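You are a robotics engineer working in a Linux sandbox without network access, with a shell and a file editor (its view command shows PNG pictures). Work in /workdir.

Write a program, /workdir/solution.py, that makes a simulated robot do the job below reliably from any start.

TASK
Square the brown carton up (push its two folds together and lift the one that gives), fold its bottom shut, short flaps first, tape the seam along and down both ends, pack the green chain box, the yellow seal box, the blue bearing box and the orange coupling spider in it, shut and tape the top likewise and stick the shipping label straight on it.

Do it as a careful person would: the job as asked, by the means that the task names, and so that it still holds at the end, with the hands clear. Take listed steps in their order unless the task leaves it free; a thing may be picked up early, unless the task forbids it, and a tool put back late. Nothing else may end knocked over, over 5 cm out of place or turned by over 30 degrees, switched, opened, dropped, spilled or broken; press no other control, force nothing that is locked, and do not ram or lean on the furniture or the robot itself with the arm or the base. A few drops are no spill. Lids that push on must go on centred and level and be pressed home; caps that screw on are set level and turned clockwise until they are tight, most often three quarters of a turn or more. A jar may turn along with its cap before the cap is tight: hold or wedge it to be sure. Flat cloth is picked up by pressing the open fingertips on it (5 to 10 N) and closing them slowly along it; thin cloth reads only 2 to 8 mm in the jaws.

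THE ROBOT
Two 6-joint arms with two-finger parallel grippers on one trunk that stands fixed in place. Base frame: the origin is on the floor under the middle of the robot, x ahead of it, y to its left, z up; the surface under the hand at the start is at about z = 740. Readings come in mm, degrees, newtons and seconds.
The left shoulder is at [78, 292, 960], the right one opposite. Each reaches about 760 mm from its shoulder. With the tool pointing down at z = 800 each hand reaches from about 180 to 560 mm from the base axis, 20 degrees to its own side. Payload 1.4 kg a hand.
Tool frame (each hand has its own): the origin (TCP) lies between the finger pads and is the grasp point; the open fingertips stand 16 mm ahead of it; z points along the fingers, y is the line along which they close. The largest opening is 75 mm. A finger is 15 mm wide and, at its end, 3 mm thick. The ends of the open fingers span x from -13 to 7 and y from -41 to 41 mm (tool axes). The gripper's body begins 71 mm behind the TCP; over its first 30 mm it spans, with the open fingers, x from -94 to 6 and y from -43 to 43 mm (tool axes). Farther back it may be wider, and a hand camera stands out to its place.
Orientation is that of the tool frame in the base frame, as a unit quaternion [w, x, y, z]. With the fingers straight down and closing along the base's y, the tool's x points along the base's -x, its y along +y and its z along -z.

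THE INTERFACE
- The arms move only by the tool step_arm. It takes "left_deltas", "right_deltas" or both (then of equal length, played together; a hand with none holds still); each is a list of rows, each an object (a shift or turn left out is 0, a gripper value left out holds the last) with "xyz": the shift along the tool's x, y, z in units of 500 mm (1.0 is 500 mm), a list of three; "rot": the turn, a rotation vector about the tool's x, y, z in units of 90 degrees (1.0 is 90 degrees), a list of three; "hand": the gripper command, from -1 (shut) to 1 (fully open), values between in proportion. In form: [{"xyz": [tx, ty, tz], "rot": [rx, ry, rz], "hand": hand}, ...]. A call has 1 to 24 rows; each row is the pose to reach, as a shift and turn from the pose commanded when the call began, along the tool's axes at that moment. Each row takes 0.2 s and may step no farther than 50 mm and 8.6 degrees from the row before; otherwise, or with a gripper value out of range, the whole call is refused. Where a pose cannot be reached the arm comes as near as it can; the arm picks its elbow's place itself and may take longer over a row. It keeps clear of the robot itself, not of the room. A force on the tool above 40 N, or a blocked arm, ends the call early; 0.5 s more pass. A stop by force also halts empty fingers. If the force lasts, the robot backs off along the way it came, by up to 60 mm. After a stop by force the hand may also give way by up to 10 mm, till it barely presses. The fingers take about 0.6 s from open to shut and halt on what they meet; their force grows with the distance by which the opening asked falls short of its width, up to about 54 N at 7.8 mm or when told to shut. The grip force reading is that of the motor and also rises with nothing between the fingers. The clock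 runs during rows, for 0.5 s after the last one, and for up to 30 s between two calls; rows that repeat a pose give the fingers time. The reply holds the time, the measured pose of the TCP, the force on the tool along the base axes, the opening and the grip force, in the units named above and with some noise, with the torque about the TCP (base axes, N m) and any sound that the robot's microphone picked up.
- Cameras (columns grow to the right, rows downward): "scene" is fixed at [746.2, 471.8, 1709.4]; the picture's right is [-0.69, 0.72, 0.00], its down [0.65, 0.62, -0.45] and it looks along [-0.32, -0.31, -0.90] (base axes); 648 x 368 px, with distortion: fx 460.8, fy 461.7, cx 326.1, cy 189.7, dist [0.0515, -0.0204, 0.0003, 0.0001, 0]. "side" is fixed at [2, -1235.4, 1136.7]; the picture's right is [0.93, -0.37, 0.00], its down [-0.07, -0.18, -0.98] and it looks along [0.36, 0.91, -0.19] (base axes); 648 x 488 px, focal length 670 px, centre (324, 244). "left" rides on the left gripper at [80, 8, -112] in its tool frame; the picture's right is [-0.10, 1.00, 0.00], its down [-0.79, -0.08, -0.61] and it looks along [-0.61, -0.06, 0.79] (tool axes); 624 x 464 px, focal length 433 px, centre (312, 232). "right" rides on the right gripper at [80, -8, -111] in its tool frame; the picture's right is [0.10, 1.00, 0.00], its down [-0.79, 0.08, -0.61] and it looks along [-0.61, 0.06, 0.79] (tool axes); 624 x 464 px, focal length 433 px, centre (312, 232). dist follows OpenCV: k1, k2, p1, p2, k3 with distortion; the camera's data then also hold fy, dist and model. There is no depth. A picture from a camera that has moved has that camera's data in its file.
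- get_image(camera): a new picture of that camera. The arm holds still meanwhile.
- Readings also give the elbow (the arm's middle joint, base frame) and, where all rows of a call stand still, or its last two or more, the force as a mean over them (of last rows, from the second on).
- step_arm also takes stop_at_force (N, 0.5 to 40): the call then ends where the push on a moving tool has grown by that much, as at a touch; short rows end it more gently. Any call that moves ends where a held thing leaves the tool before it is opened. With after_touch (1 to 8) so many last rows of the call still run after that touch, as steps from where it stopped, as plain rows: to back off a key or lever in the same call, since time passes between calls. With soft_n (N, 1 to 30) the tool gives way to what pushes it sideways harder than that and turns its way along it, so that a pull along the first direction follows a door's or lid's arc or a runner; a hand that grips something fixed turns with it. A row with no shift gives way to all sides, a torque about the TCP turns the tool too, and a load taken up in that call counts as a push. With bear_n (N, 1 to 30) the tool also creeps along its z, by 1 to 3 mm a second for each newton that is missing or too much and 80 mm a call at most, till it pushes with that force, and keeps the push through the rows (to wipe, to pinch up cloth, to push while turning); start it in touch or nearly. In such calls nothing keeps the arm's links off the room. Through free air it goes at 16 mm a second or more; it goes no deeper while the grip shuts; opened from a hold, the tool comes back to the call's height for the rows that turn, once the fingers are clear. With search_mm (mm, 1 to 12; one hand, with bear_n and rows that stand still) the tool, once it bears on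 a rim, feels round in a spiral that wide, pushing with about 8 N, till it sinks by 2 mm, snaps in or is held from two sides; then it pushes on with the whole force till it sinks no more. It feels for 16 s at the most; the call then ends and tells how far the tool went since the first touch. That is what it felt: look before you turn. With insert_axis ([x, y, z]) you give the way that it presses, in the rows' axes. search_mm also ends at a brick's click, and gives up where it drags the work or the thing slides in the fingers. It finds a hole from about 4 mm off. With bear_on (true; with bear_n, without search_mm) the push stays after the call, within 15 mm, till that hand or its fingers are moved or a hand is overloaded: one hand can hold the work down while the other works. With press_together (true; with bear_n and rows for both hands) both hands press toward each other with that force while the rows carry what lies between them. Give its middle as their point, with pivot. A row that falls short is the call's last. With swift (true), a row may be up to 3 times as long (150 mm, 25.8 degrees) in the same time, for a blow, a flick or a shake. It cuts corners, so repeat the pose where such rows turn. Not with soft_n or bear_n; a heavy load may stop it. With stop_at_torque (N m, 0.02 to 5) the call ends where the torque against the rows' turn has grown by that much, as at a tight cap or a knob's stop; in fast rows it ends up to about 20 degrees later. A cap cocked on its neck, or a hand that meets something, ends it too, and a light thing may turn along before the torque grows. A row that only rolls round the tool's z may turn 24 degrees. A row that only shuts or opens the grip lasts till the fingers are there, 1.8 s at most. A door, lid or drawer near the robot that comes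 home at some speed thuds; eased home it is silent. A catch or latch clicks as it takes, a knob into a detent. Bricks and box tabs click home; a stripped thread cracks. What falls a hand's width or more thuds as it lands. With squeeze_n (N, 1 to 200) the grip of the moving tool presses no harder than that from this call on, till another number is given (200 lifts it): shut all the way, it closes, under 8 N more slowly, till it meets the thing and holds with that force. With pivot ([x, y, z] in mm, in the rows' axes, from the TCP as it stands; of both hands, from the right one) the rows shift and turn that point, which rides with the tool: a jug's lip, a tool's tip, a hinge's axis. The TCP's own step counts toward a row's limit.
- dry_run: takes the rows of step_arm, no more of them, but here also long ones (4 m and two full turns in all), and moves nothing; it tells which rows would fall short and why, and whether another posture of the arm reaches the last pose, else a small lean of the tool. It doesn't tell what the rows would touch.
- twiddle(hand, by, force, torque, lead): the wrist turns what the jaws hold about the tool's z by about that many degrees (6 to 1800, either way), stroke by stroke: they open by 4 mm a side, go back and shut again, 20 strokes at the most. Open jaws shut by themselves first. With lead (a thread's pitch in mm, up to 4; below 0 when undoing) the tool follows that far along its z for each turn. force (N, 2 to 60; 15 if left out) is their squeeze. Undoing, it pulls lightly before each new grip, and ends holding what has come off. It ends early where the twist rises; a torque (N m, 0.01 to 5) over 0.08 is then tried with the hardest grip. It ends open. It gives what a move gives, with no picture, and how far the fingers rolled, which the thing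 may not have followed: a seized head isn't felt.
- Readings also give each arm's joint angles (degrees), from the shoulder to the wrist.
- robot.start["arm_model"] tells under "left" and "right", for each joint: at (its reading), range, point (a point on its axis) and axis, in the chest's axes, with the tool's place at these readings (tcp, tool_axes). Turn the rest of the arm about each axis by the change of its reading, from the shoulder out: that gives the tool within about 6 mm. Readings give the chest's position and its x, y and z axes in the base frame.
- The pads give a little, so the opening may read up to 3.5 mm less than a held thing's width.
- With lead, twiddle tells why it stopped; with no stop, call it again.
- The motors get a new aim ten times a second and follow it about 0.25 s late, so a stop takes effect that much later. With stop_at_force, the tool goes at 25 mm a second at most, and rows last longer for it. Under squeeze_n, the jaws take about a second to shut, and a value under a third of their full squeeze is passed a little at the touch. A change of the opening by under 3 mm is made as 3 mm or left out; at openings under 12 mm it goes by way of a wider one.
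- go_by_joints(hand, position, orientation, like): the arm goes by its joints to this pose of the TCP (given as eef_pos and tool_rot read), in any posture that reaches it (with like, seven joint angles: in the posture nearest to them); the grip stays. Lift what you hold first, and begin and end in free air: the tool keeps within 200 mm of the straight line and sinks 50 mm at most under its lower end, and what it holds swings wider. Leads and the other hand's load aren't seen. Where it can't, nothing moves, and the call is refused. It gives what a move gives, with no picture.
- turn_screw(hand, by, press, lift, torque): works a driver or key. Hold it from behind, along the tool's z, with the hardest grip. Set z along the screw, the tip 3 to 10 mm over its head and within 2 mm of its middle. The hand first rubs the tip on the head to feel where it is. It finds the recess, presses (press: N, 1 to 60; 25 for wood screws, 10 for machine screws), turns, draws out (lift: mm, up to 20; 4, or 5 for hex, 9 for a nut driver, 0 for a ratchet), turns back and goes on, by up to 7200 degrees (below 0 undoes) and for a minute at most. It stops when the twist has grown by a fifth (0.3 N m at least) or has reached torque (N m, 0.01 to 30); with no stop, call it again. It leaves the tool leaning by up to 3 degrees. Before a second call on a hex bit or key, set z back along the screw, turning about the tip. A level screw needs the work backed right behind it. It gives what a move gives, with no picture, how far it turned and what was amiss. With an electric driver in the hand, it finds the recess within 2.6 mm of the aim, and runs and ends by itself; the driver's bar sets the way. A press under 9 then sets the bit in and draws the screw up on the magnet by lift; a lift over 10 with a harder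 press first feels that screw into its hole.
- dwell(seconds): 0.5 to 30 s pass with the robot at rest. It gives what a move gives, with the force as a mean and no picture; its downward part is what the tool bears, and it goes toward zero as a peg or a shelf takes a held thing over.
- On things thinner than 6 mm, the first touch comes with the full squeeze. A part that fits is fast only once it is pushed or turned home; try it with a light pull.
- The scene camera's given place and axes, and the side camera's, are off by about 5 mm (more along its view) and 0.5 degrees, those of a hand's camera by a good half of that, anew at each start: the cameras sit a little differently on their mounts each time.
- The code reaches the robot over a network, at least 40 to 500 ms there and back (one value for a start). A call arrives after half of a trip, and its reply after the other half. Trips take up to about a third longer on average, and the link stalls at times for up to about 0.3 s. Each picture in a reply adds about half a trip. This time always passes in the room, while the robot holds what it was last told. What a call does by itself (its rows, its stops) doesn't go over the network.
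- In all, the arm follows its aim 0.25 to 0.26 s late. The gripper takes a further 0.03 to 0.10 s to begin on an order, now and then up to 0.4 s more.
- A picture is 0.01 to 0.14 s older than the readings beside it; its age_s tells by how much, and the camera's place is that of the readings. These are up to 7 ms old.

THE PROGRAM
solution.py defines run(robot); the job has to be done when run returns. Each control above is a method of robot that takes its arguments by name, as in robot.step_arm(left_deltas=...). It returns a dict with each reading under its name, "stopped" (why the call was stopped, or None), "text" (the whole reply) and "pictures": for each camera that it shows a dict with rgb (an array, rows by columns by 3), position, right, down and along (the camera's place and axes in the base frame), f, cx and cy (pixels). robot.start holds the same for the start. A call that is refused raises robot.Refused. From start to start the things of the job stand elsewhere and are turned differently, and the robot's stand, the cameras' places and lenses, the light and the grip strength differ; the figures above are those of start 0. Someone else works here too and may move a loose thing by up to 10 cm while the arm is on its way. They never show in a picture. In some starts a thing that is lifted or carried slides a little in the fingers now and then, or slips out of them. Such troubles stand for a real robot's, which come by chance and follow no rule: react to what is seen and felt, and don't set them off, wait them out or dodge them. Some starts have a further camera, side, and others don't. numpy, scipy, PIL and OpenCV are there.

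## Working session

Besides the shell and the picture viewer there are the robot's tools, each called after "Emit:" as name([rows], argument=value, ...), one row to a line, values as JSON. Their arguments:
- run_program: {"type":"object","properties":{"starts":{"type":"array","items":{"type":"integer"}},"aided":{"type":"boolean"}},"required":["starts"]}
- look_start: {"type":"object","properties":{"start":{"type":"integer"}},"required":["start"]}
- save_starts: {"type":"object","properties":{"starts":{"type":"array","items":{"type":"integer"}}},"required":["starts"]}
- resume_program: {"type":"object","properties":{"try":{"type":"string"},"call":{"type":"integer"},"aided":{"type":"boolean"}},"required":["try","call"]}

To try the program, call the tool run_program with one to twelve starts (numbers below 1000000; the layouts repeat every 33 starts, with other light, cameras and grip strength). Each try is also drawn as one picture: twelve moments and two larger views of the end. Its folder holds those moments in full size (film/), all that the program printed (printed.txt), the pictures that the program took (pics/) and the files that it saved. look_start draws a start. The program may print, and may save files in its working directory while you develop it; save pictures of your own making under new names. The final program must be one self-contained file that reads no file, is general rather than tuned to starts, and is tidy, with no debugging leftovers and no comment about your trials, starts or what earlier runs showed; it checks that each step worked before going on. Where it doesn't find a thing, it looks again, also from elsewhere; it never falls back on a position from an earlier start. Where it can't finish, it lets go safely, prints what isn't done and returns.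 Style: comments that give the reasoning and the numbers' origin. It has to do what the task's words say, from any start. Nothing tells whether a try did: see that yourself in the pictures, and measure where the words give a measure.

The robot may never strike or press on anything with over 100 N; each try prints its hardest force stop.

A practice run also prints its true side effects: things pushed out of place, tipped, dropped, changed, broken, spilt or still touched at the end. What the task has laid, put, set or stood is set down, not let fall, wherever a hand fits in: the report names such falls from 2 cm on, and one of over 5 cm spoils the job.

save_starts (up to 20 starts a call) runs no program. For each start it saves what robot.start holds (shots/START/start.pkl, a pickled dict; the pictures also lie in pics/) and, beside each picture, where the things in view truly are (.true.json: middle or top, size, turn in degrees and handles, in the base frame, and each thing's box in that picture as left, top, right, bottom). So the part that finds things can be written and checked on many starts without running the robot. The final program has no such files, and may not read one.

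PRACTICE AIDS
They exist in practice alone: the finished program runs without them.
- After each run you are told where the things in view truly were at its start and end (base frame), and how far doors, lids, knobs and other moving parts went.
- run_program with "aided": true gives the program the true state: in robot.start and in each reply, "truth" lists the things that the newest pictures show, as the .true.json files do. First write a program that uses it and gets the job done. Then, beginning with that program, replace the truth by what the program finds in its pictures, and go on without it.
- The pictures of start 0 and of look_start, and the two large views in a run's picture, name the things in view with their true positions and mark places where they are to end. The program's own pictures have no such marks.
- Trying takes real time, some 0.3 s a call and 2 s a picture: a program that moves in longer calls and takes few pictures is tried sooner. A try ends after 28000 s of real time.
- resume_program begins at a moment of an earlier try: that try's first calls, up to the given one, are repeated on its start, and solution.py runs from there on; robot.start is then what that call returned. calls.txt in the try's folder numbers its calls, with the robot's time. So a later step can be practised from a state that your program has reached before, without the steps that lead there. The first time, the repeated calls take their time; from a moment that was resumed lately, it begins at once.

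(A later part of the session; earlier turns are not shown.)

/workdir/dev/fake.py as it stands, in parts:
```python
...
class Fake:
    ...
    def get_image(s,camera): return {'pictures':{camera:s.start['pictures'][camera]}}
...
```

Emit:
run_program(starts=[138,145,146,147,148,149,150,151,152,153,154,155])

```text
start 138: the program ran to its end; ended at 1781 s after 791 calls; force stops 0; side effects: none; picture: runs/099_start138/film.png
truly, at the start (base frame, mm): brown carton middle [449.0, 0.0, 742.0], turned -79.0 degrees; green chain box middle [682.0, 382.0, 752.0], turned 78.0 degrees; brown carton inside top [405.0, -8.0, 818.0], turned -79.0 degrees; yellow seal box middle [485.0, 348.0, 755.0], turned 56.0 degrees; blue bearing box middle [550.0, 192.0, 750.0], turned 45.0 degrees; orange coupling spider middle [705.0, 32.0, 749.0], turned -58.0 degrees; shipping label middle [562.0, -485.0, 815.0], turned -84.0 degrees; brown carton back bottom flap middle [390.0, -164.0, 751.0], turned to 0.0 degrees (shut 90.0, open 0.0); brown carton front bottom flap middle [362.0, -17.0, 742.0], turned to 0.0 degrees (shut 90.0, open 0.0); brown carton left bottom flap middle [360.0, 14.0, 748.0], turned to 0.0 degrees (shut 90.0, open 0.0); brown carton right bottom flap middle [400.0, -193.0, 744.0], turned to -0.0 degrees (shut 90.0, open 0.0); brown carton back wall middle [477.0, -147.0, 751.0], turned to 178.0 degrees (shut 90.0, open 0.0); brown carton left wall middle [443.0, 29.0, 748.0], turned to 2.0 degrees (shut 90.0, open 0.0); brown carton right wall middle [483.0, -177.0, 744.0], turned to 2.0 degrees (shut 90.0, open 0.0); brown carton back top flap middle [565.0, -131.0, 751.0], turned to 0.0 degrees (shut 90.0, open 0.0);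 brown carton front top flap middle [536.0, 17.0, 742.0], turned to 0.0 degrees (shut 90.0, open 0.0)
truly, at the end (base frame, mm): brown carton middle [390.0, 77.0, 792.0], turned 37.0 degrees; green chain box middle [451.0, -26.0, 759.0], turned -146.0 degrees; brown carton inside top [437.0, 16.0, 748.0], turned 37.0 degrees; yellow seal box middle [420.0, 28.0, 762.0], turned -146.0 degrees; blue bearing box middle [425.0, 33.0, 787.0], turned -55.0 degrees; orange coupling spider middle [421.0, 28.0, 806.0], turned 100.0 degrees; shipping label middle [459.0, -5.0, 845.0], turned -53.0 degrees
truly, parts that move: brown carton back bottom flap turns from 90 (shut) to 0 (open) degrees: 0 at the start, 0 to 90.3 on the way, 90 at the end; brown carton front bottom flap turns from 90 (shut) to 0 (open) degrees: 0 at the start, -0.2 to 90.3 on the way, 90 at the end; brown carton left bottom flap turns from 90 (shut) to 0 (open) degrees: 0 at the start, 0 to 158.2 on the way, 89.7 at the end; brown carton right bottom flap turns from 90 (shut) to 0 (open) degrees: -0 at the start, -0 to 157.7 on the way, 89.7 at the end; brown carton back wall turns from 90 (shut) to 0 (open) degrees: 178 at the start, 45 to 178 on the way, 91.3 at the end; brown carton left wall turns from 90 (shut) to 0 (open) degrees: 2 at the start, 2 to 135 on the way, 88.7 at the end; brown carton right wall turns from 90 (shut) to 0 (open) degrees: 2 at the start, 2 to 135 on the way, 88.7 at the end; brown carton back top flap turns from 90 (shut) to 0 (open) degrees: 0 at the start, -3.5 to 90.3 on the way, 90.3 at the end

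start 145: the program ran to its end; ended at 1589 s after 795 calls; force stops 0; side effects: none; picture: runs/099_start145/film.png
truly, at the start (base frame, mm): brown carton middle [416.0, 69.0, 742.0], turned -92.0 degrees; green chain box middle [592.0, 328.0, 752.0], turned -128.0 degrees; brown carton inside top [371.0, 71.0, 818.0], turned -92.0 degrees; yellow seal box middle [401.0, 318.0, 755.0], turned 1.0 degrees; blue bearing box middle [615.0, 222.0, 750.0], turned -111.0 degrees; orange coupling spider middle [576.0, -34.0, 749.0], turned 118.0 degrees; shipping label middle [432.0, -443.0, 815.0], turned -122.0 degrees; brown carton back bottom flap middle [322.0, -77.0, 751.0], turned to 0.0 degrees (shut 90.0, open 0.0); brown carton right bottom flap middle [325.0, -107.0, 744.0], turned to -0.0 degrees (shut 90.0, open 0.0); brown carton back wall middle [411.0, -80.0, 751.0], turned to 178.0 degrees (shut 90.0, open 0.0); brown carton left bottom flap middle [332.0, 103.0, 748.0], turned to 0.0 degrees (shut 90.0, open 0.0); brown carton front bottom flap middle [327.0, 73.0, 742.0], turned to 0.0 degrees (shut 90.0, open 0.0); brown carton left wall middle [417.0, 100.0, 748.0], turned to 2.0 degrees (shut 90.0, open 0.0); brown carton back top flap middle [499.0, -83.0, 751.0], turned to 0.0 degrees (shut 90.0, open 0.0); brown carton left top flap middle [502.0, 97.0, 748.0], turned to 0.0 degrees (shut 90.0, open 0.0); red tape gun middle [454.0, -265.0, 769.0], turned 9.0 degrees
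truly, at the end (base frame, mm): brown carton middle [381.0, 80.0, 792.0], turned 37.0 degrees; green chain box middle [439.0, -23.0, 759.0], turned 35.0 degrees; brown carton inside top [427.0, 19.0, 748.0], turned 37.0 degrees; yellow seal box middle [412.0, 34.0, 762.0], turned 34.0 degrees; blue bearing box middle [413.0, 34.0, 787.0], turned 36.0 degrees; orange coupling spider middle [416.0, 36.0, 806.0], turned -82.0 degrees; shipping label middle [446.0, -6.0, 845.0], turned -52.0 degrees
truly, parts that move: brown carton back bottom flap turns from 90 (shut) to 0 (open) degrees: 0 at the start, 0 to 90.3 on the way, 90 at the end; brown carton right bottom flap turns from 90 (shut) to 0 (open) degrees: -0 at the start, -0 to 158.1 on the way, 89.7 at the end; brown carton back wall turns from 90 (shut) to 0 (open) degrees: 178 at the start, 45 to 178 on the way, 91.8 at the end; brown carton left bottom flap turns from 90 (shut) to 0 (open) degrees: 0 at the start, 0 to 156.1 on the way, 89.7 at the end; brown carton front bottom flap turns from 90 (shut) to 0 (open) degrees: 0 at the start, -0.2 to 90.3 on the way, 90 at the end; brown carton left wall turns from 90 (shut) to 0 (open) degrees: 2 at the start, 2 to 135 on the way, 88.2 at the end; brown carton back top flap turns from 90 (shut) to 0 (open) degrees: 0 at the start, -3.9 to 90.3 on the way, 90.3 at the end; brown carton left top flap turns from 90 (shut) to 0 (open) degrees: 0 at the start, 0 to 155.3 on the way, 90 at the end
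Trying again: the tape gun slipped out of the fingers.

start 146: the program ran to its end; ended at 1544 s after 751 calls; force stops 0; side effects: none; picture: runs/099_start146/film.png
truly, at the start (base frame, mm): brown carton middle [383.0, 74.0, 742.0], turned -96.0 degrees; green chain box middle [461.0, 294.0, 752.0], turned 130.0 degrees; brown carton inside top [339.0, 79.0, 818.0], turned -96.0 degrees; yellow seal box middle [359.0, 343.0, 755.0], turned 77.0 degrees; blue bearing box middle [296.0, 240.0, 750.0], turned -126.0 degrees; orange coupling spider middle [626.0, 272.0, 749.0], turned 144.0 degrees; shipping label middle [546.0, -427.0, 815.0], turned -88.0 degrees; brown carton back bottom flap middle [278.0, -65.0, 751.0], turned to 0.0 degrees (shut 90.0, open 0.0); brown carton right bottom flap middle [278.0, -95.0, 744.0], turned to -0.0 degrees (shut 90.0, open 0.0); brown carton left bottom flap middle [302.0, 114.0, 748.0], turned to 0.0 degrees (shut 90.0, open 0.0); brown carton back wall middle [366.0, -75.0, 751.0], turned to 178.0 degrees (shut 90.0, open 0.0); brown carton right wall middle [363.0, -105.0, 744.0], turned to 2.0 degrees (shut 90.0, open 0.0); brown carton left wall middle [386.0, 104.0, 748.0], turned to 2.0 degrees (shut 90.0, open 0.0); brown carton front bottom flap middle [295.0, 84.0, 742.0], turned to 0.0 degrees (shut 90.0, open 0.0); brown carton back top flap middle [454.0, -85.0, 751.0], turned to 0.0 degrees (shut 90.0, open 0.0); brown carton right top flap middle [447.0, -114.0, 744.0], turned to -0.0 degrees (shut 90.0, open 0.0)
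truly, at the end (base frame, mm): brown carton middle [380.0, 80.0, 792.0], turned 38.0 degrees; green chain box middle [440.0, -19.0, 759.0], turned 34.0 degrees; brown carton inside top [427.0, 20.0, 748.0], turned 38.0 degrees; yellow seal box middle [413.0, 35.0, 762.0], turned 33.0 degrees; blue bearing box middle [418.0, 35.0, 787.0], turned 127.0 degrees; orange coupling spider middle [418.0, 34.0, 806.0], turned 97.0 degrees; shipping label middle [449.0, 0.0, 845.0], turned -52.0 degrees
truly, parts that move: brown carton back bottom flap turns from 90 (shut) to 0 (open) degrees: 0 at the start, 0 to 90.4 on the way, 90 at the end; brown carton right bottom flap turns from 90 (shut) to 0 (open) degrees: -0 at the start, -0 to 165.9 on the way, 89.7 at the end; brown carton left bottom flap turns from 90 (shut) to 0 (open) degrees: 0 at the start, 0 to 163.5 on the way, 89.7 at the end; brown carton back wall turns from 90 (shut) to 0 (open) degrees: 178 at the start, 45 to 178 on the way, 92.6 at the end; brown carton right wall turns from 90 (shut) to 0 (open) degrees: 2 at the start, 2 to 135 on the way, 87.4 at the end; brown carton left wall turns from 90 (shut) to 0 (open) degrees: 2 at the start, 2 to 135 on the way, 87.4 at the end; brown carton front bottom flap turns from 90 (shut) to 0 (open) degrees: 0 at the start, -0.3 to 90.4 on the way, 90 at the end; brown carton back top flap turns from 90 (shut) to 0 (open) degrees: 0 at the start, -2.4 to 90.3 on the way, 90.3 at the end

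start 147: the program ran to its end; ended at 1510 s after 738 calls; force stops 0; side effects: none; picture: runs/099_start147/film.png
truly, at the start (base frame, mm): brown carton middle [465.0, 120.0, 742.0], turned -90.0 degrees; green chain box middle [552.0, 482.0, 752.0], turned -63.0 degrees; brown carton inside top [420.0, 120.0, 818.0], turned -90.0 degrees; yellow seal box middle [413.0, 514.0, 755.0], turned 1.0 degrees; blue bearing box middle [391.0, 333.0, 750.0], turned -109.0 degrees; orange coupling spider middle [615.0, 246.0, 749.0], turned 126.0 degrees; shipping label middle [545.0, -370.0, 815.0], turned -90.0 degrees; brown carton back bottom flap middle [376.0, -30.0, 751.0], turned to 0.0 degrees (shut 90.0, open 0.0); brown carton right bottom flap middle [380.0, -60.0, 744.0], turned to -0.0 degrees (shut 90.0, open 0.0); brown carton back wall middle [465.0, -30.0, 751.0], turned to 178.0 degrees (shut 90.0, open 0.0); brown carton front bottom flap middle [376.0, 120.0, 742.0], turned to 0.0 degrees (shut 90.0, open 0.0); brown carton right wall middle [465.0, -60.0, 744.0], turned to 2.0 degrees (shut 90.0, open 0.0); brown carton left bottom flap middle [380.0, 150.0, 748.0], turned to 0.0 degrees (shut 90.0, open 0.0); brown carton left wall middle [465.0, 150.0, 748.0], turned to 2.0 degrees (shut 90.0, open 0.0); brown carton back top flap middle [554.0, -30.0, 751.0], turned to 0.0 degrees (shut 90.0, open 0.0); red tape gun middle [483.0, -221.0, 769.0], turned 2.0 degrees
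truly, at the end (base frame, mm): brown carton middle [379.0, 76.0, 792.0], turned 36.0 degrees; green chain box middle [436.0, -30.0, 758.0], turned -146.0 degrees; brown carton inside top [424.0, 14.0, 748.0], turned 36.0 degrees; yellow seal box middle [407.0, 27.0, 762.0], turned 32.0 degrees; blue bearing box middle [415.0, 30.0, 787.0], turned 124.0 degrees; orange coupling spider middle [414.0, 31.0, 806.0], turned -147.0 degrees; shipping label middle [445.0, -14.0, 845.0], turned -54.0 degrees
truly, parts that move: brown carton back bottom flap turns from 90 (shut) to 0 (open) degrees: 0 at the start, 0 to 90.3 on the way, 90 at the end; brown carton right bottom flap turns from 90 (shut) to 0 (open) degrees: -0 at the start, -0 to 159.9 on the way, 89.7 at the end; brown carton back wall turns from 90 (shut) to 0 (open) degrees: 178 at the start, 45 to 178 on the way, 92.1 at the end; brown carton front bottom flap turns from 90 (shut) to 0 (open) degrees: 0 at the start, -0.2 to 90.3 on the way, 90 at the end; brown carton right wall turns from 90 (shut) to 0 (open) degrees: 2 at the start, 2 to 135 on the way, 87.9 at the end; brown carton left bottom flap turns from 90 (shut) to 0 (open) degrees: 0 at the start, 0 to 159.8 on the way, 89.7 at the end; brown carton left wall turns from 90 (shut) to 0 (open) degrees: 2 at the start, 2 to 135 on the way, 87.9 at the end; brown carton back top flap turns from 90 (shut) to 0 (open) degrees: 0 at the start, -2 to 90.3 on the way, 90.3 at the end

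start 148: the program ran to its end; ended at 1739 s after 760 calls; force stops 0; side effects: none; picture: runs/099_start148/film.png
truly, at the start (base frame, mm): brown carton middle [491.0, 78.0, 742.0], turned -90.0 degrees; green chain box middle [561.0, 374.0, 752.0], turned -67.0 degrees; brown carton inside top [446.0, 78.0, 818.0], turned -90.0 degrees; yellow seal box middle [404.0, 454.0, 755.0], turned -96.0 degrees; blue bearing box middle [417.0, 240.0, 750.0], turned 106.0 degrees; orange coupling spider middle [520.0, 256.0, 749.0], turned 25.0 degrees; shipping label middle [434.0, -434.0, 815.0], turned -90.0 degrees; label feeder middle [460.0, -434.0, 777.0], turned -90.0 degrees; brown carton left bottom flap middle [406.0, 108.0, 748.0], turned to 0.0 degrees (shut 90.0, open 0.0); brown carton front bottom flap middle [402.0, 78.0, 742.0], turned to 0.0 degrees (shut 90.0, open 0.0); brown carton left wall middle [491.0, 108.0, 748.0], turned to 2.0 degrees (shut 90.0, open 0.0); red tape gun middle [462.0, -245.0, 769.0], turned -4.0 degrees; brown carton left top flap middle [576.0, 109.0, 748.0], turned to 0.0 degrees (shut 90.0, open 0.0); brown carton front top flap middle [580.0, 79.0, 742.0], turned to 0.0 degrees (shut 90.0, open 0.0); brown carton right bottom flap middle [407.0, -102.0, 744.0], turned to -0.0 degrees (shut 90.0, open 0.0); brown carton back bottom flap middle [403.0, -72.0, 751.0], turned to 0.0 degrees (shut 90.0, open 0.0)
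truly, at the end (base frame, mm): brown carton middle [381.0, 78.0, 792.0], turned 37.0 degrees; green chain box middle [439.0, -24.0, 759.0], turned -147.0 degrees; brown carton inside top [426.0, 16.0, 748.0], turned 37.0 degrees; yellow seal box middle [413.0, 32.0, 762.0], turned 33.0 degrees; blue bearing box middle [415.0, 35.0, 787.0], turned -54.0 degrees; orange coupling spider middle [417.0, 31.0, 806.0], turned -144.0 degrees; shipping label middle [445.0, -9.0, 845.0], turned -54.0 degrees
truly, parts that move: brown carton left bottom flap turns from 90 (shut) to 0 (open) degrees: 0 at the start, 0 to 168.7 on the way, 89.7 at the end; brown carton front bottom flap turns from 90 (shut) to 0 (open) degrees: 0 at the start, -0.1 to 90.4 on the way, 90 at the end; brown carton left wall turns from 90 (shut) to 0 (open) degrees: 2 at the start, 2 to 135 on the way, 87.4 at the end; brown carton left top flap turns from 90 (shut) to 0 (open) degrees: 0 at the start, 0 to 158.7 on the way, 90 at the end; brown carton front top flap turns from 90 (shut) to 0 (open) degrees: 0 at the start, -0.5 to 90.3 on the way, 90.2 at the end; brown carton right bottom flap turns from 90 (shut) to 0 (open) degrees: -0 at the start, -0 to 164.4 on the way, 89.7 at the end; brown carton back bottom flap turns from 90 (shut) to 0 (open) degrees: 0 at the start, 0 to 90.4 on the way, 90 at the end; brown carton back wall turns from 90 (shut) to 0 (open) degrees: 178 at the start, 45 to 178 on the way, 92.6 at the end

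start 149: the program ran to its end; ended at 1860 s after 787 calls; force stops 0; side effects: none; picture: runs/099_start149/film.png
truly, at the start (base frame, mm): brown carton middle [461.0, 97.0, 742.0], turned -66.0 degrees; green chain box middle [470.0, 394.0, 752.0], turned 174.0 degrees; brown carton inside top [421.0, 79.0, 818.0], turned -66.0 degrees; yellow seal box middle [598.0, 308.0, 755.0], turned -13.0 degrees; blue bearing box middle [627.0, 459.0, 750.0], turned -10.0 degrees; orange coupling spider middle [653.0, 94.0, 749.0], turned -169.0 degrees; shipping label middle [478.0, -413.0, 815.0], turned -58.0 degrees; brown carton back bottom flap middle [442.0, -76.0, 751.0], turned to 0.0 degrees (shut 90.0, open 0.0); brown carton front bottom flap middle [380.0, 61.0, 742.0], turned to 0.0 degrees (shut 90.0, open 0.0); brown carton left bottom flap middle [371.0, 90.0, 748.0], turned to 0.0 degrees (shut 90.0, open 0.0); brown carton right bottom flap middle [458.0, -102.0, 744.0], turned to -0.0 degrees (shut 90.0, open 0.0); brown carton back wall middle [523.0, -39.0, 751.0], turned to 178.0 degrees (shut 90.0, open 0.0); brown carton left wall middle [449.0, 125.0, 748.0], turned to 2.0 degrees (shut 90.0, open 0.0); red tape gun middle [506.0, -234.0, 769.0], turned -2.0 degrees; brown carton back top flap middle [604.0, -2.0, 751.0], turned to 0.0 degrees (shut 90.0, open 0.0); brown carton left top flap middle [526.0, 160.0, 748.0], turned to 0.0 degrees (shut 90.0, open 0.0)
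truly, at the end (base frame, mm): brown carton middle [401.0, 83.0, 792.0], turned 35.0 degrees; green chain box middle [459.0, -26.0, 758.0], turned -144.0 degrees; brown carton inside top [445.0, 21.0, 748.0], turned 35.0 degrees; yellow seal box middle [430.0, 32.0, 762.0], turned -149.0 degrees; blue bearing box middle [436.0, 33.0, 787.0], turned -146.0 degrees; orange coupling spider middle [434.0, 35.0, 806.0], turned 95.0 degrees; shipping label middle [463.0, -4.0, 845.0], turned -56.0 degrees
truly, parts that move: brown carton back bottom flap turns from 90 (shut) to 0 (open) degrees: 0 at the start, 0 to 90.3 on the way, 90 at the end; brown carton front bottom flap turns from 90 (shut) to 0 (open) degrees: 0 at the start, -0.2 to 90.3 on the way, 90 at the end; brown carton left bottom flap turns from 90 (shut) to 0 (open) degrees: 0 at the start, 0 to 156.9 on the way, 89.7 at the end; brown carton right bottom flap turns from 90 (shut) to 0 (open) degrees: -0 at the start, -0 to 159.2 on the way, 89.7 at the end; brown carton back wall turns from 90 (shut) to 0 (open) degrees: 178 at the start, 45 to 178 on the way, 91.2 at the end; brown carton left wall turns from 90 (shut) to 0 (open) degrees: 2 at the start, 2 to 135 on the way, 88.8 at the end; brown carton back top flap turns from 90 (shut) to 0 (open) degrees: 0 at the start, -2.5 to 90.7 on the way, 90.5 at the end; brown carton left top flap turns from 90 (shut) to 0 (open) degrees: 0 at the start, 0 to 163.6 on the way, 93.9 at the end
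Trying again: the tape gun slipped out of the fingers.

start 150: the program ran to its end; ended at 1643 s after 763 calls; force stops 0; side effects: none; picture: runs/099_start150/film.png
truly, at the start (base frame, mm): brown carton middle [453.0, 131.0, 742.0], turned -71.0 degrees; green chain box middle [671.0, 406.0, 752.0], turned 110.0 degrees; brown carton inside top [411.0, 116.0, 818.0], turned -71.0 degrees; yellow seal box middle [468.0, 462.0, 755.0], turned -117.0 degrees; blue bearing box middle [518.0, 321.0, 750.0], turned 155.0 degrees; orange coupling spider middle [619.0, 260.0, 749.0], turned -42.0 degrees; shipping label middle [481.0, -411.0, 815.0], turned -106.0 degrees; brown carton back bottom flap middle [418.0, -40.0, 751.0], turned to 0.0 degrees (shut 90.0, open 0.0); brown carton right bottom flap middle [431.0, -67.0, 744.0], turned to -0.0 degrees (shut 90.0, open 0.0); brown carton front bottom flap middle [369.0, 102.0, 742.0], turned to 0.0 degrees (shut 90.0, open 0.0); brown carton left bottom flap middle [363.0, 132.0, 748.0], turned to 0.0 degrees (shut 90.0, open 0.0); brown carton back wall middle [502.0, -11.0, 751.0], turned to 178.0 degrees (shut 90.0, open 0.0); brown carton right wall middle [512.0, -40.0, 744.0], turned to 2.0 degrees (shut 90.0, open 0.0); brown carton left wall middle [444.0, 159.0, 748.0], turned to 2.0 degrees (shut 90.0, open 0.0); brown carton left top flap middle [524.0, 187.0, 748.0], turned to 0.0 degrees (shut 90.0, open 0.0); brown carton back top flap middle [586.0, 18.0, 751.0], turned to 0.0 degrees (shut 90.0, open 0.0)
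truly, at the end (base frame, mm): brown carton middle [402.0, 78.0, 792.0], turned 36.0 degrees; green chain box middle [458.0, -26.0, 758.0], turned 34.0 degrees; brown carton inside top [447.0, 16.0, 748.0], turned 36.0 degrees; yellow seal box middle [432.0, 30.0, 762.0], turned -148.0 degrees; blue bearing box middle [440.0, 32.0, 787.0], turned -57.0 degrees; orange coupling spider middle [435.0, 31.0, 806.0], turned 95.0 degrees; shipping label middle [468.0, -8.0, 845.0], turned -54.0 degrees
truly, parts that move: brown carton back bottom flap turns from 90 (shut) to 0 (open) degrees: 0 at the start, 0 to 90.4 on the way, 90 at the end; brown carton right bottom flap turns from 90 (shut) to 0 (open) degrees: -0 at the start, -0 to 164.4 on the way, 89.7 at the end; brown carton front bottom flap turns from 90 (shut) to 0 (open) degrees: 0 at the start, -0.4 to 90.4 on the way, 90 at the end; brown carton left bottom flap turns from 90 (shut) to 0 (open) degrees: 0 at the start, 0 to 165.8 on the way, 89.7 at the end; brown carton back wall turns from 90 (shut) to 0 (open) degrees: 178 at the start, 45 to 178 on the way, 92.2 at the end; brown carton right wall turns from 90 (shut) to 0 (open) degrees: 2 at the start, 2 to 135 on the way, 87.8 at the end; brown carton left wall turns from 90 (shut) to 0 (open) degrees: 2 at the start, 2 to 135 on the way, 87.8 at the end; brown carton left top flap turns from 90 (shut) to 0 (open) degrees: 0 at the start, 0 to 152.8 on the way, 90 at the end

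start 151: the program ran to its end; ended at 1655 s after 808 calls; force stops 0; side effects: none; picture: runs/099_start151/film.png
truly, at the start (base frame, mm): brown carton middle [366.0, 37.0, 742.0], turned -62.0 degrees; green chain box middle [566.0, 346.0, 752.0], turned -85.0 degrees; brown carton inside top [326.0, 16.0, 818.0], turned -62.0 degrees; yellow seal box middle [468.0, 233.0, 755.0], turned -166.0 degrees; blue bearing box middle [409.0, 332.0, 750.0], turned -170.0 degrees; orange coupling spider middle [351.0, 451.0, 749.0], turned 21.0 degrees; shipping label middle [371.0, -446.0, 815.0], turned -63.0 degrees; brown carton front bottom flap middle [287.0, -5.0, 742.0], turned to 0.0 degrees (shut 90.0, open 0.0); brown carton left bottom flap middle [277.0, 23.0, 748.0], turned to 0.0 degrees (shut 90.0, open 0.0); brown carton left top flap middle [426.0, 104.0, 748.0], turned to 0.0 degrees (shut 90.0, open 0.0); brown carton back bottom flap middle [359.0, -137.0, 751.0], turned to 0.0 degrees (shut 90.0, open 0.0); brown carton left wall middle [351.0, 63.0, 748.0], turned to 2.0 degrees (shut 90.0, open 0.0); brown carton right bottom flap middle [376.0, -162.0, 744.0], turned to -0.0 degrees (shut 90.0, open 0.0); brown carton front top flap middle [444.0, 79.0, 742.0], turned to 0.0 degrees (shut 90.0, open 0.0); brown carton back wall middle [437.0, -95.0, 751.0], turned to 178.0 degrees (shut 90.0, open 0.0); brown carton back top flap middle [515.0, -53.0, 751.0], turned to 0.0 degrees (shut 90.0, open 0.0)
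truly, at the end (base frame, mm): brown carton middle [386.0, 77.0, 792.0], turned 38.0 degrees; green chain box middle [446.0, -23.0, 759.0], turned -146.0 degrees; brown carton inside top [432.0, 16.0, 748.0], turned 38.0 degrees; yellow seal box middle [423.0, 32.0, 762.0], turned 32.0 degrees; blue bearing box middle [422.0, 34.0, 787.0], turned 36.0 degrees; orange coupling spider middle [421.0, 32.0, 806.0], turned -84.0 degrees; shipping label middle [442.0, -7.0, 845.0], turned -52.0 degrees
truly, parts that move: brown carton front bottom flap turns from 90 (shut) to 0 (open) degrees: 0 at the start, 0 to 90.5 on the way, 90 at the end; brown carton left bottom flap turns from 90 (shut) to 0 (open) degrees: 0 at the start, 0 to 166.9 on the way, 89.7 at the end; brown carton left top flap turns from 90 (shut) to 0 (open) degrees: 0 at the start, 0 to 162.7 on the way, 93.6 at the end; brown carton back bottom flap turns from 90 (shut) to 0 (open) degrees: 0 at the start, 0 to 90.4 on the way, 90 at the end; brown carton left wall turns from 90 (shut) to 0 (open) degrees: 2 at the start, 2 to 135 on the way, 87.4 at the end; brown carton right bottom flap turns from 90 (shut) to 0 (open) degrees: -0 at the start, -0 to 165 on the way, 89.7 at the end; brown carton front top flap turns from 90 (shut) to 0 (open) degrees: 0 at the start, 0 to 90.4 on the way, 90.3 at the end; brown carton back wall turns from 90 (shut) to 0 (open) degrees: 178 at the start, 45 to 178 on the way, 92.6 at the end

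start 152: the program ran to its end; ended at 1639 s after 753 calls; force stops 0; side effects: none; picture: runs/099_start152/film.png
truly, at the start (base frame, mm): brown carton middle [402.0, 56.0, 742.0], turned -90.0 degrees; green chain box middle [405.0, 277.0, 752.0], turned 93.0 degrees; brown carton inside top [357.0, 56.0, 818.0], turned -90.0 degrees; yellow seal box middle [306.0, 367.0, 755.0], turned -10.0 degrees; blue bearing box middle [563.0, 231.0, 750.0], turned 65.0 degrees; orange coupling spider middle [249.0, 227.0, 749.0], turned 38.0 degrees; shipping label middle [481.0, -442.0, 815.0], turned -112.0 degrees; brown carton back bottom flap middle [313.0, -93.0, 751.0], turned to 0.0 degrees (shut 90.0, open 0.0); brown carton right bottom flap middle [317.0, -124.0, 744.0], turned to -0.0 degrees (shut 90.0, open 0.0); brown carton front bottom flap middle [313.0, 56.0, 742.0], turned to 0.0 degrees (shut 90.0, open 0.0); brown carton back wall middle [402.0, -94.0, 751.0], turned to 178.0 degrees (shut 90.0, open 0.0); brown carton left bottom flap middle [317.0, 87.0, 748.0], turned to 0.0 degrees (shut 90.0, open 0.0); brown carton right wall middle [402.0, -124.0, 744.0], turned to 2.0 degrees (shut 90.0, open 0.0); brown carton left wall middle [402.0, 87.0, 748.0], turned to 2.0 degrees (shut 90.0, open 0.0); brown carton back top flap middle [490.0, -94.0, 751.0], turned to 0.0 degrees (shut 90.0, open 0.0); brown carton front top flap middle [491.0, 56.0, 742.0], turned to 0.0 degrees (shut 90.0, open 0.0)
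truly, at the end (base frame, mm): brown carton middle [379.0, 77.0, 792.0], turned 36.0 degrees; green chain box middle [435.0, -26.0, 758.0], turned -145.0 degrees; brown carton inside top [424.0, 15.0, 748.0], turned 36.0 degrees; blue bearing box middle [413.0, 32.0, 787.0], turned -145.0 degrees; shipping label middle [441.0, -12.0, 845.0], turned -54.0 degrees
truly, parts that move: brown carton back bottom flap turns from 90 (shut) to 0 (open) degrees: 0 at the start, 0 to 90.4 on the way, 90 at the end; brown carton right bottom flap turns from 90 (shut) to 0 (open) degrees: -0 at the start, -0 to 163.1 on the way, 89.7 at the end; brown carton front bottom flap turns from 90 (shut) to 0 (open) degrees: 0 at the start, -0.3 to 90.4 on the way, 90 at the end; brown carton back wall turns from 90 (shut) to 0 (open) degrees: 178 at the start, 45 to 178 on the way, 92.3 at the end; brown carton left bottom flap turns from 90 (shut) to 0 (open) degrees: 0 at the start, 0 to 163.8 on the way, 89.7 at the end; brown carton right wall turns from 90 (shut) to 0 (open) degrees: 2 at the start, 2 to 135 on the way, 87.7 at the end; brown carton left wall turns from 90 (shut) to 0 (open) degrees: 2 at the start, 2 to 135 on the way, 87.7 at the end; brown carton back top flap turns from 90 (shut) to 0 (open) degrees: 0 at the start, -2.1 to 90.3 on the way, 90.3 at the end

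start 153: the program ran to its end; ended at 1903 s after 787 calls; force stops 0; side effects: none; picture: runs/099_start153/film.png
truly, at the start (base frame, mm): brown carton middle [420.0, 137.0, 742.0], turned -78.0 degrees; green chain box middle [687.0, 405.0, 752.0], turned -94.0 degrees; brown carton inside top [376.0, 128.0, 818.0], turned -78.0 degrees; yellow seal box middle [516.0, 477.0, 755.0], turned 54.0 degrees; blue bearing box middle [518.0, 359.0, 750.0], turned -156.0 degrees; orange coupling spider middle [606.0, 188.0, 749.0], turned -85.0 degrees; shipping label middle [552.0, -425.0, 815.0], turned -96.0 degrees; brown carton back bottom flap middle [364.0, -28.0, 751.0], turned to 0.0 degrees (shut 90.0, open 0.0); brown carton right bottom flap middle [374.0, -56.0, 744.0], turned to -0.0 degrees (shut 90.0, open 0.0); brown carton front bottom flap middle [333.0, 119.0, 742.0], turned to 0.0 degrees (shut 90.0, open 0.0); brown carton left bottom flap middle [330.0, 149.0, 748.0], turned to 0.0 degrees (shut 90.0, open 0.0); brown carton back wall middle [451.0, -9.0, 751.0], turned to 178.0 degrees (shut 90.0, open 0.0); brown carton right wall middle [457.0, -39.0, 744.0], turned to 2.0 degrees (shut 90.0, open 0.0); brown carton left wall middle [413.0, 167.0, 748.0], turned to 2.0 degrees (shut 90.0, open 0.0); brown carton back top flap middle [537.0, 9.0, 751.0], turned to 0.0 degrees (shut 90.0, open 0.0); brown carton right top flap middle [540.0, -21.0, 744.0], turned to -0.0 degrees (shut 90.0, open 0.0)
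truly, at the end (base frame, mm): brown carton middle [393.0, 77.0, 792.0], turned 35.0 degrees; green chain box middle [449.0, -27.0, 758.0], turned -143.0 degrees; brown carton inside top [437.0, 14.0, 748.0], turned 35.0 degrees; yellow seal box middle [413.0, 29.0, 761.0], turned 36.0 degrees; blue bearing box middle [431.0, 33.0, 785.0], turned -145.0 degrees; orange coupling spider middle [429.0, 32.0, 804.0], turned 102.0 degrees; shipping label middle [453.0, -7.0, 845.0], turned -56.0 degrees
truly, parts that move: brown carton back bottom flap turns from 90 (shut) to 0 (open) degrees: 0 at the start, 0 to 90.3 on the way, 90 at the end; brown carton right bottom flap turns from 90 (shut) to 0 (open) degrees: -0 at the start, -0 to 159.6 on the way, 89.7 at the end; brown carton front bottom flap turns from 90 (shut) to 0 (open) degrees: 0 at the start, -0.1 to 90.3 on the way, 90 at the end; brown carton left bottom flap turns from 90 (shut) to 0 (open) degrees: 0 at the start, 0 to 157.1 on the way, 89.7 at the end; brown carton back wall turns from 90 (shut) to 0 (open) degrees: 178 at the start, 45 to 178 on the way, 92.6 at the end; brown carton right wall turns from 90 (shut) to 0 (open) degrees: 2 at the start, 2 to 135 on the way, 87.4 at the end; brown carton left wall turns from 90 (shut) to 0 (open) degrees: 2 at the start, 2 to 135 on the way, 87.4 at the end; brown carton back top flap turns from 90 (shut) to 0 (open) degrees: 0 at the start, -2.7 to 90.4 on the way, 90.4 at the end

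start 154: the program ran to its end; ended at 2244 s after 940 calls; force stops 0; side effects: none; picture: runs/099_start154/film.png
truly, at the start (base frame, mm): brown carton middle [320.0, 69.0, 742.0], turned -85.0 degrees; green chain box middle [379.0, 255.0, 752.0], turned 178.0 degrees; brown carton inside top [275.0, 65.0, 818.0], turned -85.0 degrees; yellow seal box middle [531.0, 220.0, 755.0], turned 146.0 degrees; blue bearing box middle [270.0, 237.0, 750.0], turned 59.0 degrees; orange coupling spider middle [338.0, 387.0, 749.0], turned 88.0 degrees; shipping label middle [404.0, -489.0, 815.0], turned -79.0 degrees; brown carton back bottom flap middle [244.0, -88.0, 751.0], turned to 0.0 degrees (shut 90.0, open 0.0); brown carton back wall middle [333.0, -80.0, 751.0], turned to 178.0 degrees (shut 90.0, open 0.0); brown carton right bottom flap middle [251.0, -118.0, 744.0], turned to -0.0 degrees (shut 90.0, open 0.0); brown carton right wall middle [335.0, -111.0, 744.0], turned to 2.0 degrees (shut 90.0, open 0.0); brown carton front bottom flap middle [231.0, 61.0, 742.0], turned to 0.0 degrees (shut 90.0, open 0.0); brown carton back top flap middle [421.0, -73.0, 751.0], turned to 0.0 degrees (shut 90.0, open 0.0); brown carton left bottom flap middle [232.0, 91.0, 748.0], turned to 0.0 degrees (shut 90.0, open 0.0); brown carton left wall middle [317.0, 99.0, 748.0], turned to 2.0 degrees (shut 90.0, open 0.0); brown carton front top flap middle [408.0, 77.0, 742.0], turned to 0.0 degrees (shut 90.0, open 0.0)
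truly, at the end (base frame, mm): brown carton middle [383.0, 79.0, 792.0], turned 38.0 degrees; green chain box middle [445.0, -24.0, 758.0], turned 40.0 degrees; brown carton inside top [430.0, 18.0, 748.0], turned 38.0 degrees; yellow seal box middle [413.0, 32.0, 762.0], turned 34.0 degrees; blue bearing box middle [414.0, 35.0, 787.0], turned -54.0 degrees; orange coupling spider middle [421.0, 32.0, 806.0], turned -26.0 degrees; shipping label middle [449.0, -2.0, 845.0], turned -53.0 degrees
truly, parts that move: brown carton back bottom flap turns from 90 (shut) to 0 (open) degrees: 0 at the start, -1.5 to 90.3 on the way, 90 at the end; brown carton back wall turns from 90 (shut) to 0 (open) degrees: 178 at the start, 45 to 178 on the way, 92.5 at the end; brown carton right bottom flap turns from 90 (shut) to 0 (open) degrees: -0 at the start, -0 to 159.2 on the way, 89.7 at the end; brown carton right wall turns from 90 (shut) to 0 (open) degrees: 2 at the start, 2 to 135 on the way, 87.5 at the end; brown carton front bottom flap turns from 90 (shut) to 0 (open) degrees: 0 at the start, -1.5 to 90.3 on the way, 90 at the end; brown carton back top flap turns from 90 (shut) to 0 (open) degrees: 0 at the start, -2 to 90.3 on the way, 90.3 at the end; brown carton left bottom flap turns from 90 (shut) to 0 (open) degrees: 0 at the start, 0 to 156.7 on the way, 89.7 at the end; brown carton left wall turns from 90 (shut) to 0 (open) degrees: 2 at the start, 2 to 135 on the way, 87.5 at the end
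Trying again: the left arm was stopped on its way.
Trying again: the tape gun slipped out of the fingers.

start 155: the program ran to its end; ended at 1467 s after 720 calls; force stops 0; side effects: none; picture: runs/099_start155/film.png
truly, at the start (base frame, mm): brown carton middle [346.0, 75.0, 742.0], turned -87.0 degrees; green chain box middle [442.0, 482.0, 752.0], turned 159.0 degrees; brown carton inside top [301.0, 72.0, 818.0], turned -87.0 degrees; yellow seal box middle [414.0, 312.0, 755.0], turned 7.0 degrees; blue bearing box middle [589.0, 173.0, 750.0], turned -46.0 degrees; orange coupling spider middle [380.0, 231.0, 749.0], turned -106.0 degrees; shipping label middle [550.0, -463.0, 815.0], turned -73.0 degrees; brown carton back bottom flap middle [266.0, -80.0, 751.0], turned to 0.0 degrees (shut 90.0, open 0.0); brown carton back wall middle [355.0, -75.0, 751.0], turned to 178.0 degrees (shut 90.0, open 0.0); brown carton front bottom flap middle [257.0, 70.0, 742.0], turned to 0.0 degrees (shut 90.0, open 0.0); brown carton right bottom flap middle [272.0, -110.0, 744.0], turned to -0.0 degrees (shut 90.0, open 0.0); brown carton left bottom flap middle [259.0, 100.0, 748.0], turned to 0.0 degrees (shut 90.0, open 0.0); brown carton left wall middle [344.0, 105.0, 748.0], turned to 2.0 degrees (shut 90.0, open 0.0); brown carton right wall middle [356.0, -105.0, 744.0], turned to 2.0 degrees (shut 90.0, open 0.0); brown carton left top flap middle [429.0, 110.0, 748.0], turned to 0.0 degrees (shut 90.0, open 0.0); brown carton back top flap middle [443.0, -70.0, 751.0], turned to 0.0 degrees (shut 90.0, open 0.0)
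truly, at the end (base frame, mm): brown carton middle [378.0, 80.0, 792.0], turned 38.0 degrees; green chain box middle [439.0, -23.0, 759.0], turned -140.0 degrees; brown carton inside top [425.0, 20.0, 748.0], turned 38.0 degrees; yellow seal box middle [410.0, 35.0, 762.0], turned 34.0 degrees; blue bearing box middle [416.0, 37.0, 787.0], turned -54.0 degrees; orange coupling spider middle [414.0, 36.0, 806.0], turned 158.0 degrees; shipping label middle [446.0, -6.0, 845.0], turned -53.0 degrees
truly, parts that move: brown carton back bottom flap turns from 90 (shut) to 0 (open) degrees: 0 at the start, 0 to 90.3 on the way, 90 at the end; brown carton back wall turns from 90 (shut) to 0 (open) degrees: 178 at the start, 45 to 178 on the way, 92.1 at the end; brown carton front bottom flap turns from 90 (shut) to 0 (open) degrees: 0 at the start, -0.4 to 90.3 on the way, 90 at the end; brown carton right bottom flap turns from 90 (shut) to 0 (open) degrees: -0 at the start, -0 to 156.2 on the way, 89.7 at the end; brown carton left bottom flap turns from 90 (shut) to 0 (open) degrees: 0 at the start, 0 to 156.2 on the way, 89.7 at the end; brown carton left wall turns from 90 (shut) to 0 (open) degrees: 2 at the start, 2 to 135 on the way, 87.9 at the end; brown carton right wall turns from 90 (shut) to 0 (open) degrees: 2 at the start, 2 to 135 on the way, 87.9 at the end; brown carton left top flap turns from 90 (shut) to 0 (open) degrees: 0 at the start, 0 to 157.1 on the way, 90 at the end
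```

```bash
cd /workdir; python3 dev/fin2.py runs/099_*; for s in 145 149 154; do echo $s; grep go_by runs/099_start$s/calls.txt | awk '{printf "%s:%s ",$1,$2}'; echo; done; for s in 133 137; do echo $s; grep go_by runs/094_start$s/calls.txt | awk '{printf "%s:%s ",$1,$2}'; echo; done
```

```text
runs/099_start138 [401, 737]
runs/099_start145 [404, 695]
runs/099_start146 [383, 698]
runs/099_start147 [367, 678]
runs/099_start148 [410, 707]
runs/099_start149 [394, 732]
runs/099_start150 [374, 705]
runs/099_start151 [444, 754]
runs/099_start152 [399, 694]
runs/099_start153 [364, 736]
runs/099_start154 [455, 769, 890]
runs/099_start155 [372, 664]
145
504:1001.9 507:1008.3 743:1494.9 745:1496.8 
149
68:158.4 88:203.0 206:469.4 209:473.6 525:1218.8 528:1223.2 
154
544:1305.8 547:1310.0 682:1613.6 723:1706.7 725:1709.2 
133
179:372.6 182:376.4 267:529.3 269:531.2 649:1349.0 652:1353.4 662:1379.9 665:1383.4 
137
455:982.0 458:987.4 704:1535.3 706:1537.3 
```

View /tmp/m0.png

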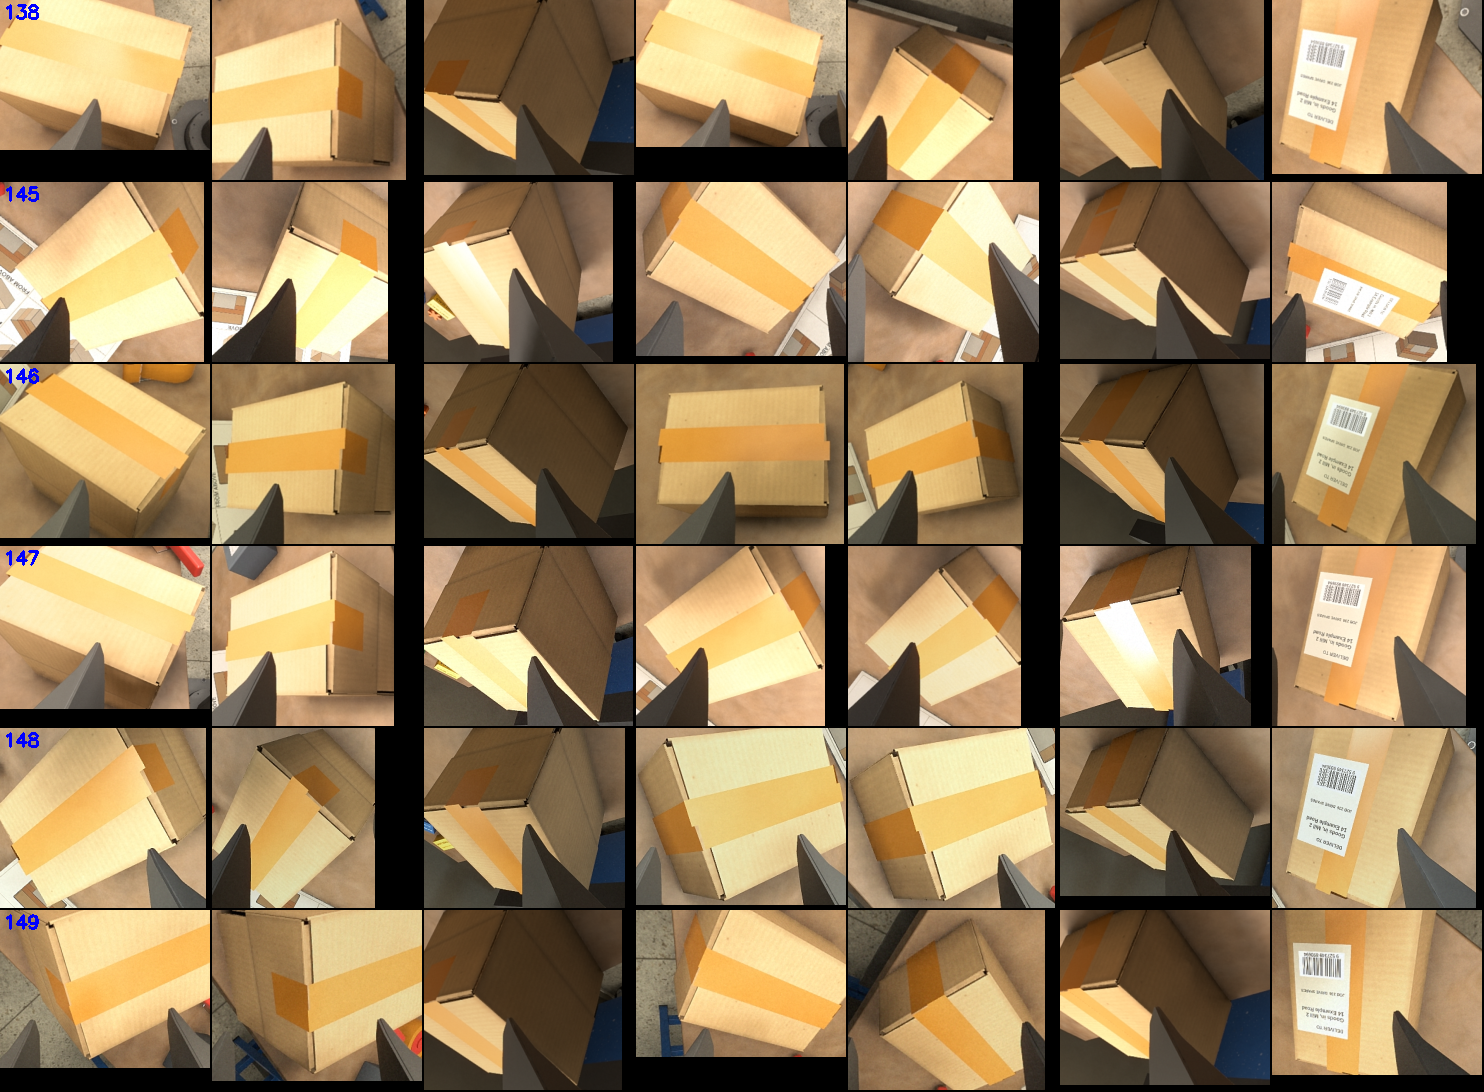

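View /tmp/m1.png

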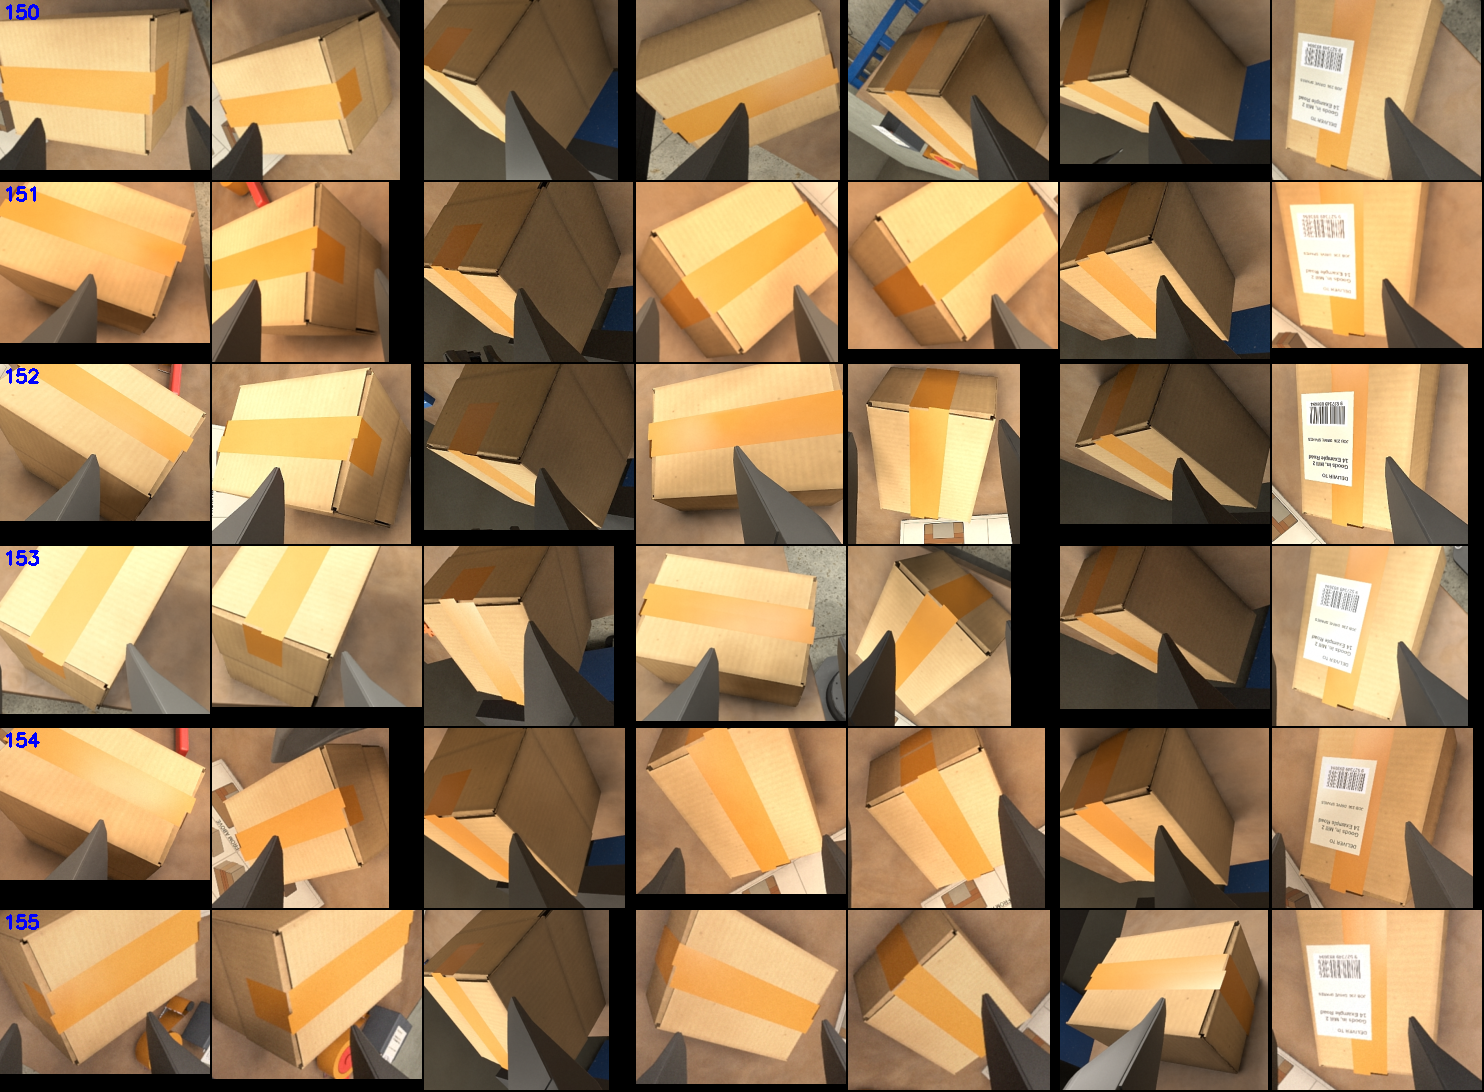

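```bash
cd /workdir; for d in runs/099_*; do echo -n "${d: -3} "; grep go_by $d/calls.txt | awk '{printf "%s ",$1}'; cat $d/printed.txt | tr '\n' '|'; echo; done; grep -h " ! " runs/0{88,92}_*/log.txt | awk '{$1="";$2=""; print}' | cut -c1-150 | sed 's/[0-9]\+/N/g' | sort | uniq -c | sort -rn | head -14; sed -n '535,548p;672,700p' runs/099_start154/calls.txt | awk '{printf "%s:%s%s ", $1,$2,substr($4,1,2)}'
```

```text
138 217 220 541 544 
145 504 507 743 745 Trying again: the tape gun slipped out of the fingers.|
146 187 190 200 203 
147 
148 217 220 230 233 510 513 
149 68 88 206 209 525 528 Trying again: the tape gun slipped out of the fingers.|
150 179 182 191 194 
151 243 246 550 553 
152 206 209 
153 525 528 538 541 
154 544 547 682 723 725 Trying again: the left arm was stopped on its way.|Trying again: the tape gun slipped out of the fingers.|
155 474 477 
     18   main/attempt/fold_short_flaps/move stopped in row N (left hand): the held thing left the tool; the comman {'stopped in row N (left hand)': 'the held
     15   main/attempt/fold_short_flaps/move stopped in row N (right hand): the held thing left the tool; the comma {'stopped in row N (right hand)': 'the hel
      4   main/attempt/pack/push_aside/move {'the left forearm leant on something, up ': ''}
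      1   tempt/pack/carry_in/set_aside/pick/shift stopped in row N (left hand): the held thing left the tool; the comman {'stopped in row N (left hand)': 'th
      1   tempt/clear_the_way/set_aside/pick/shift stopped in row N (right hand): the held thing left the tool; the comma {'stopped in row N (right hand)': 't
      1   main/attempt/tape_seam/park_gun/put/grip {'right hand out of reach, approached as f': "row N (row N: the arm can't take that pose from this posture;
      1   main/attempt/tape_seam/bring_gun/go stopped in row N (right hand): the held thing left the tool; the comma {'stopped in row N (right hand)': 'the he
      1   main/attempt/pack/carry_in/stow/go stopped in row N (left hand): the held thing left the tool; the comman {'stopped in row N (left hand)': 'the held
      1   main/attempt/pack/carry_in/shift {'left hand out of reach, approached as fa': 'row N (row N: joint N at its end (N is at the shoulder); short by N.N
      1   main/attempt/pack/carry_in/pick/shift stopped in row N (left hand): the held thing left the tool; the comman {'stopped in row N (left hand)': 'the h
      1   ain/attempt/<lambda>/stand/tip_over/move stopped in row N (right hand): the force on the tool passed its limit {'stopped in row N (right hand)': 'th
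535:1279.2ge 536:1283.1st 537:1283.5ge 538:1287.0st 539:1290.1st 540:1292.0st 541:1297.5st 542:1300.1st 543:1304.6st 544:1305.8go 545:1308.1st 546:1308.5ge 547:1310.0go 548:1314.9st 672:1601.3st 673:1601.7ge 674:1603.8st 675:1604.2ge 676:1605.8st 677:1607.4st 678:1609.0st 679:1610.1st 680:1611.3st 681:1612.5st 682:1613.6go 683:1619.3st 684:1625.0st 685:1626.2st 686:1627.5st 687:1630.9st 688:1631.3ge 689:1634.1st 690:1634.5ge 691:1640.6st 692:1641.0ge 693:1644.0st 694:1644.3ge 695:1650.3st 696:1651.4st 697:1654.4st 698:1654.9ge 699:1659.2st 700:1659.6ge 
```

```bash
cd /workdir; cat > solution.py <<'EOF'
def run(robot):
    print({k: v for k, v in robot.start.items() if k not in ('text', 'pictures', 'arm_model') and not k.startswith('chest') and 'torque' not in k and 'rot' not in k})
    robot.get_image(camera='scene')
EOF
```

```text
(no output)
```

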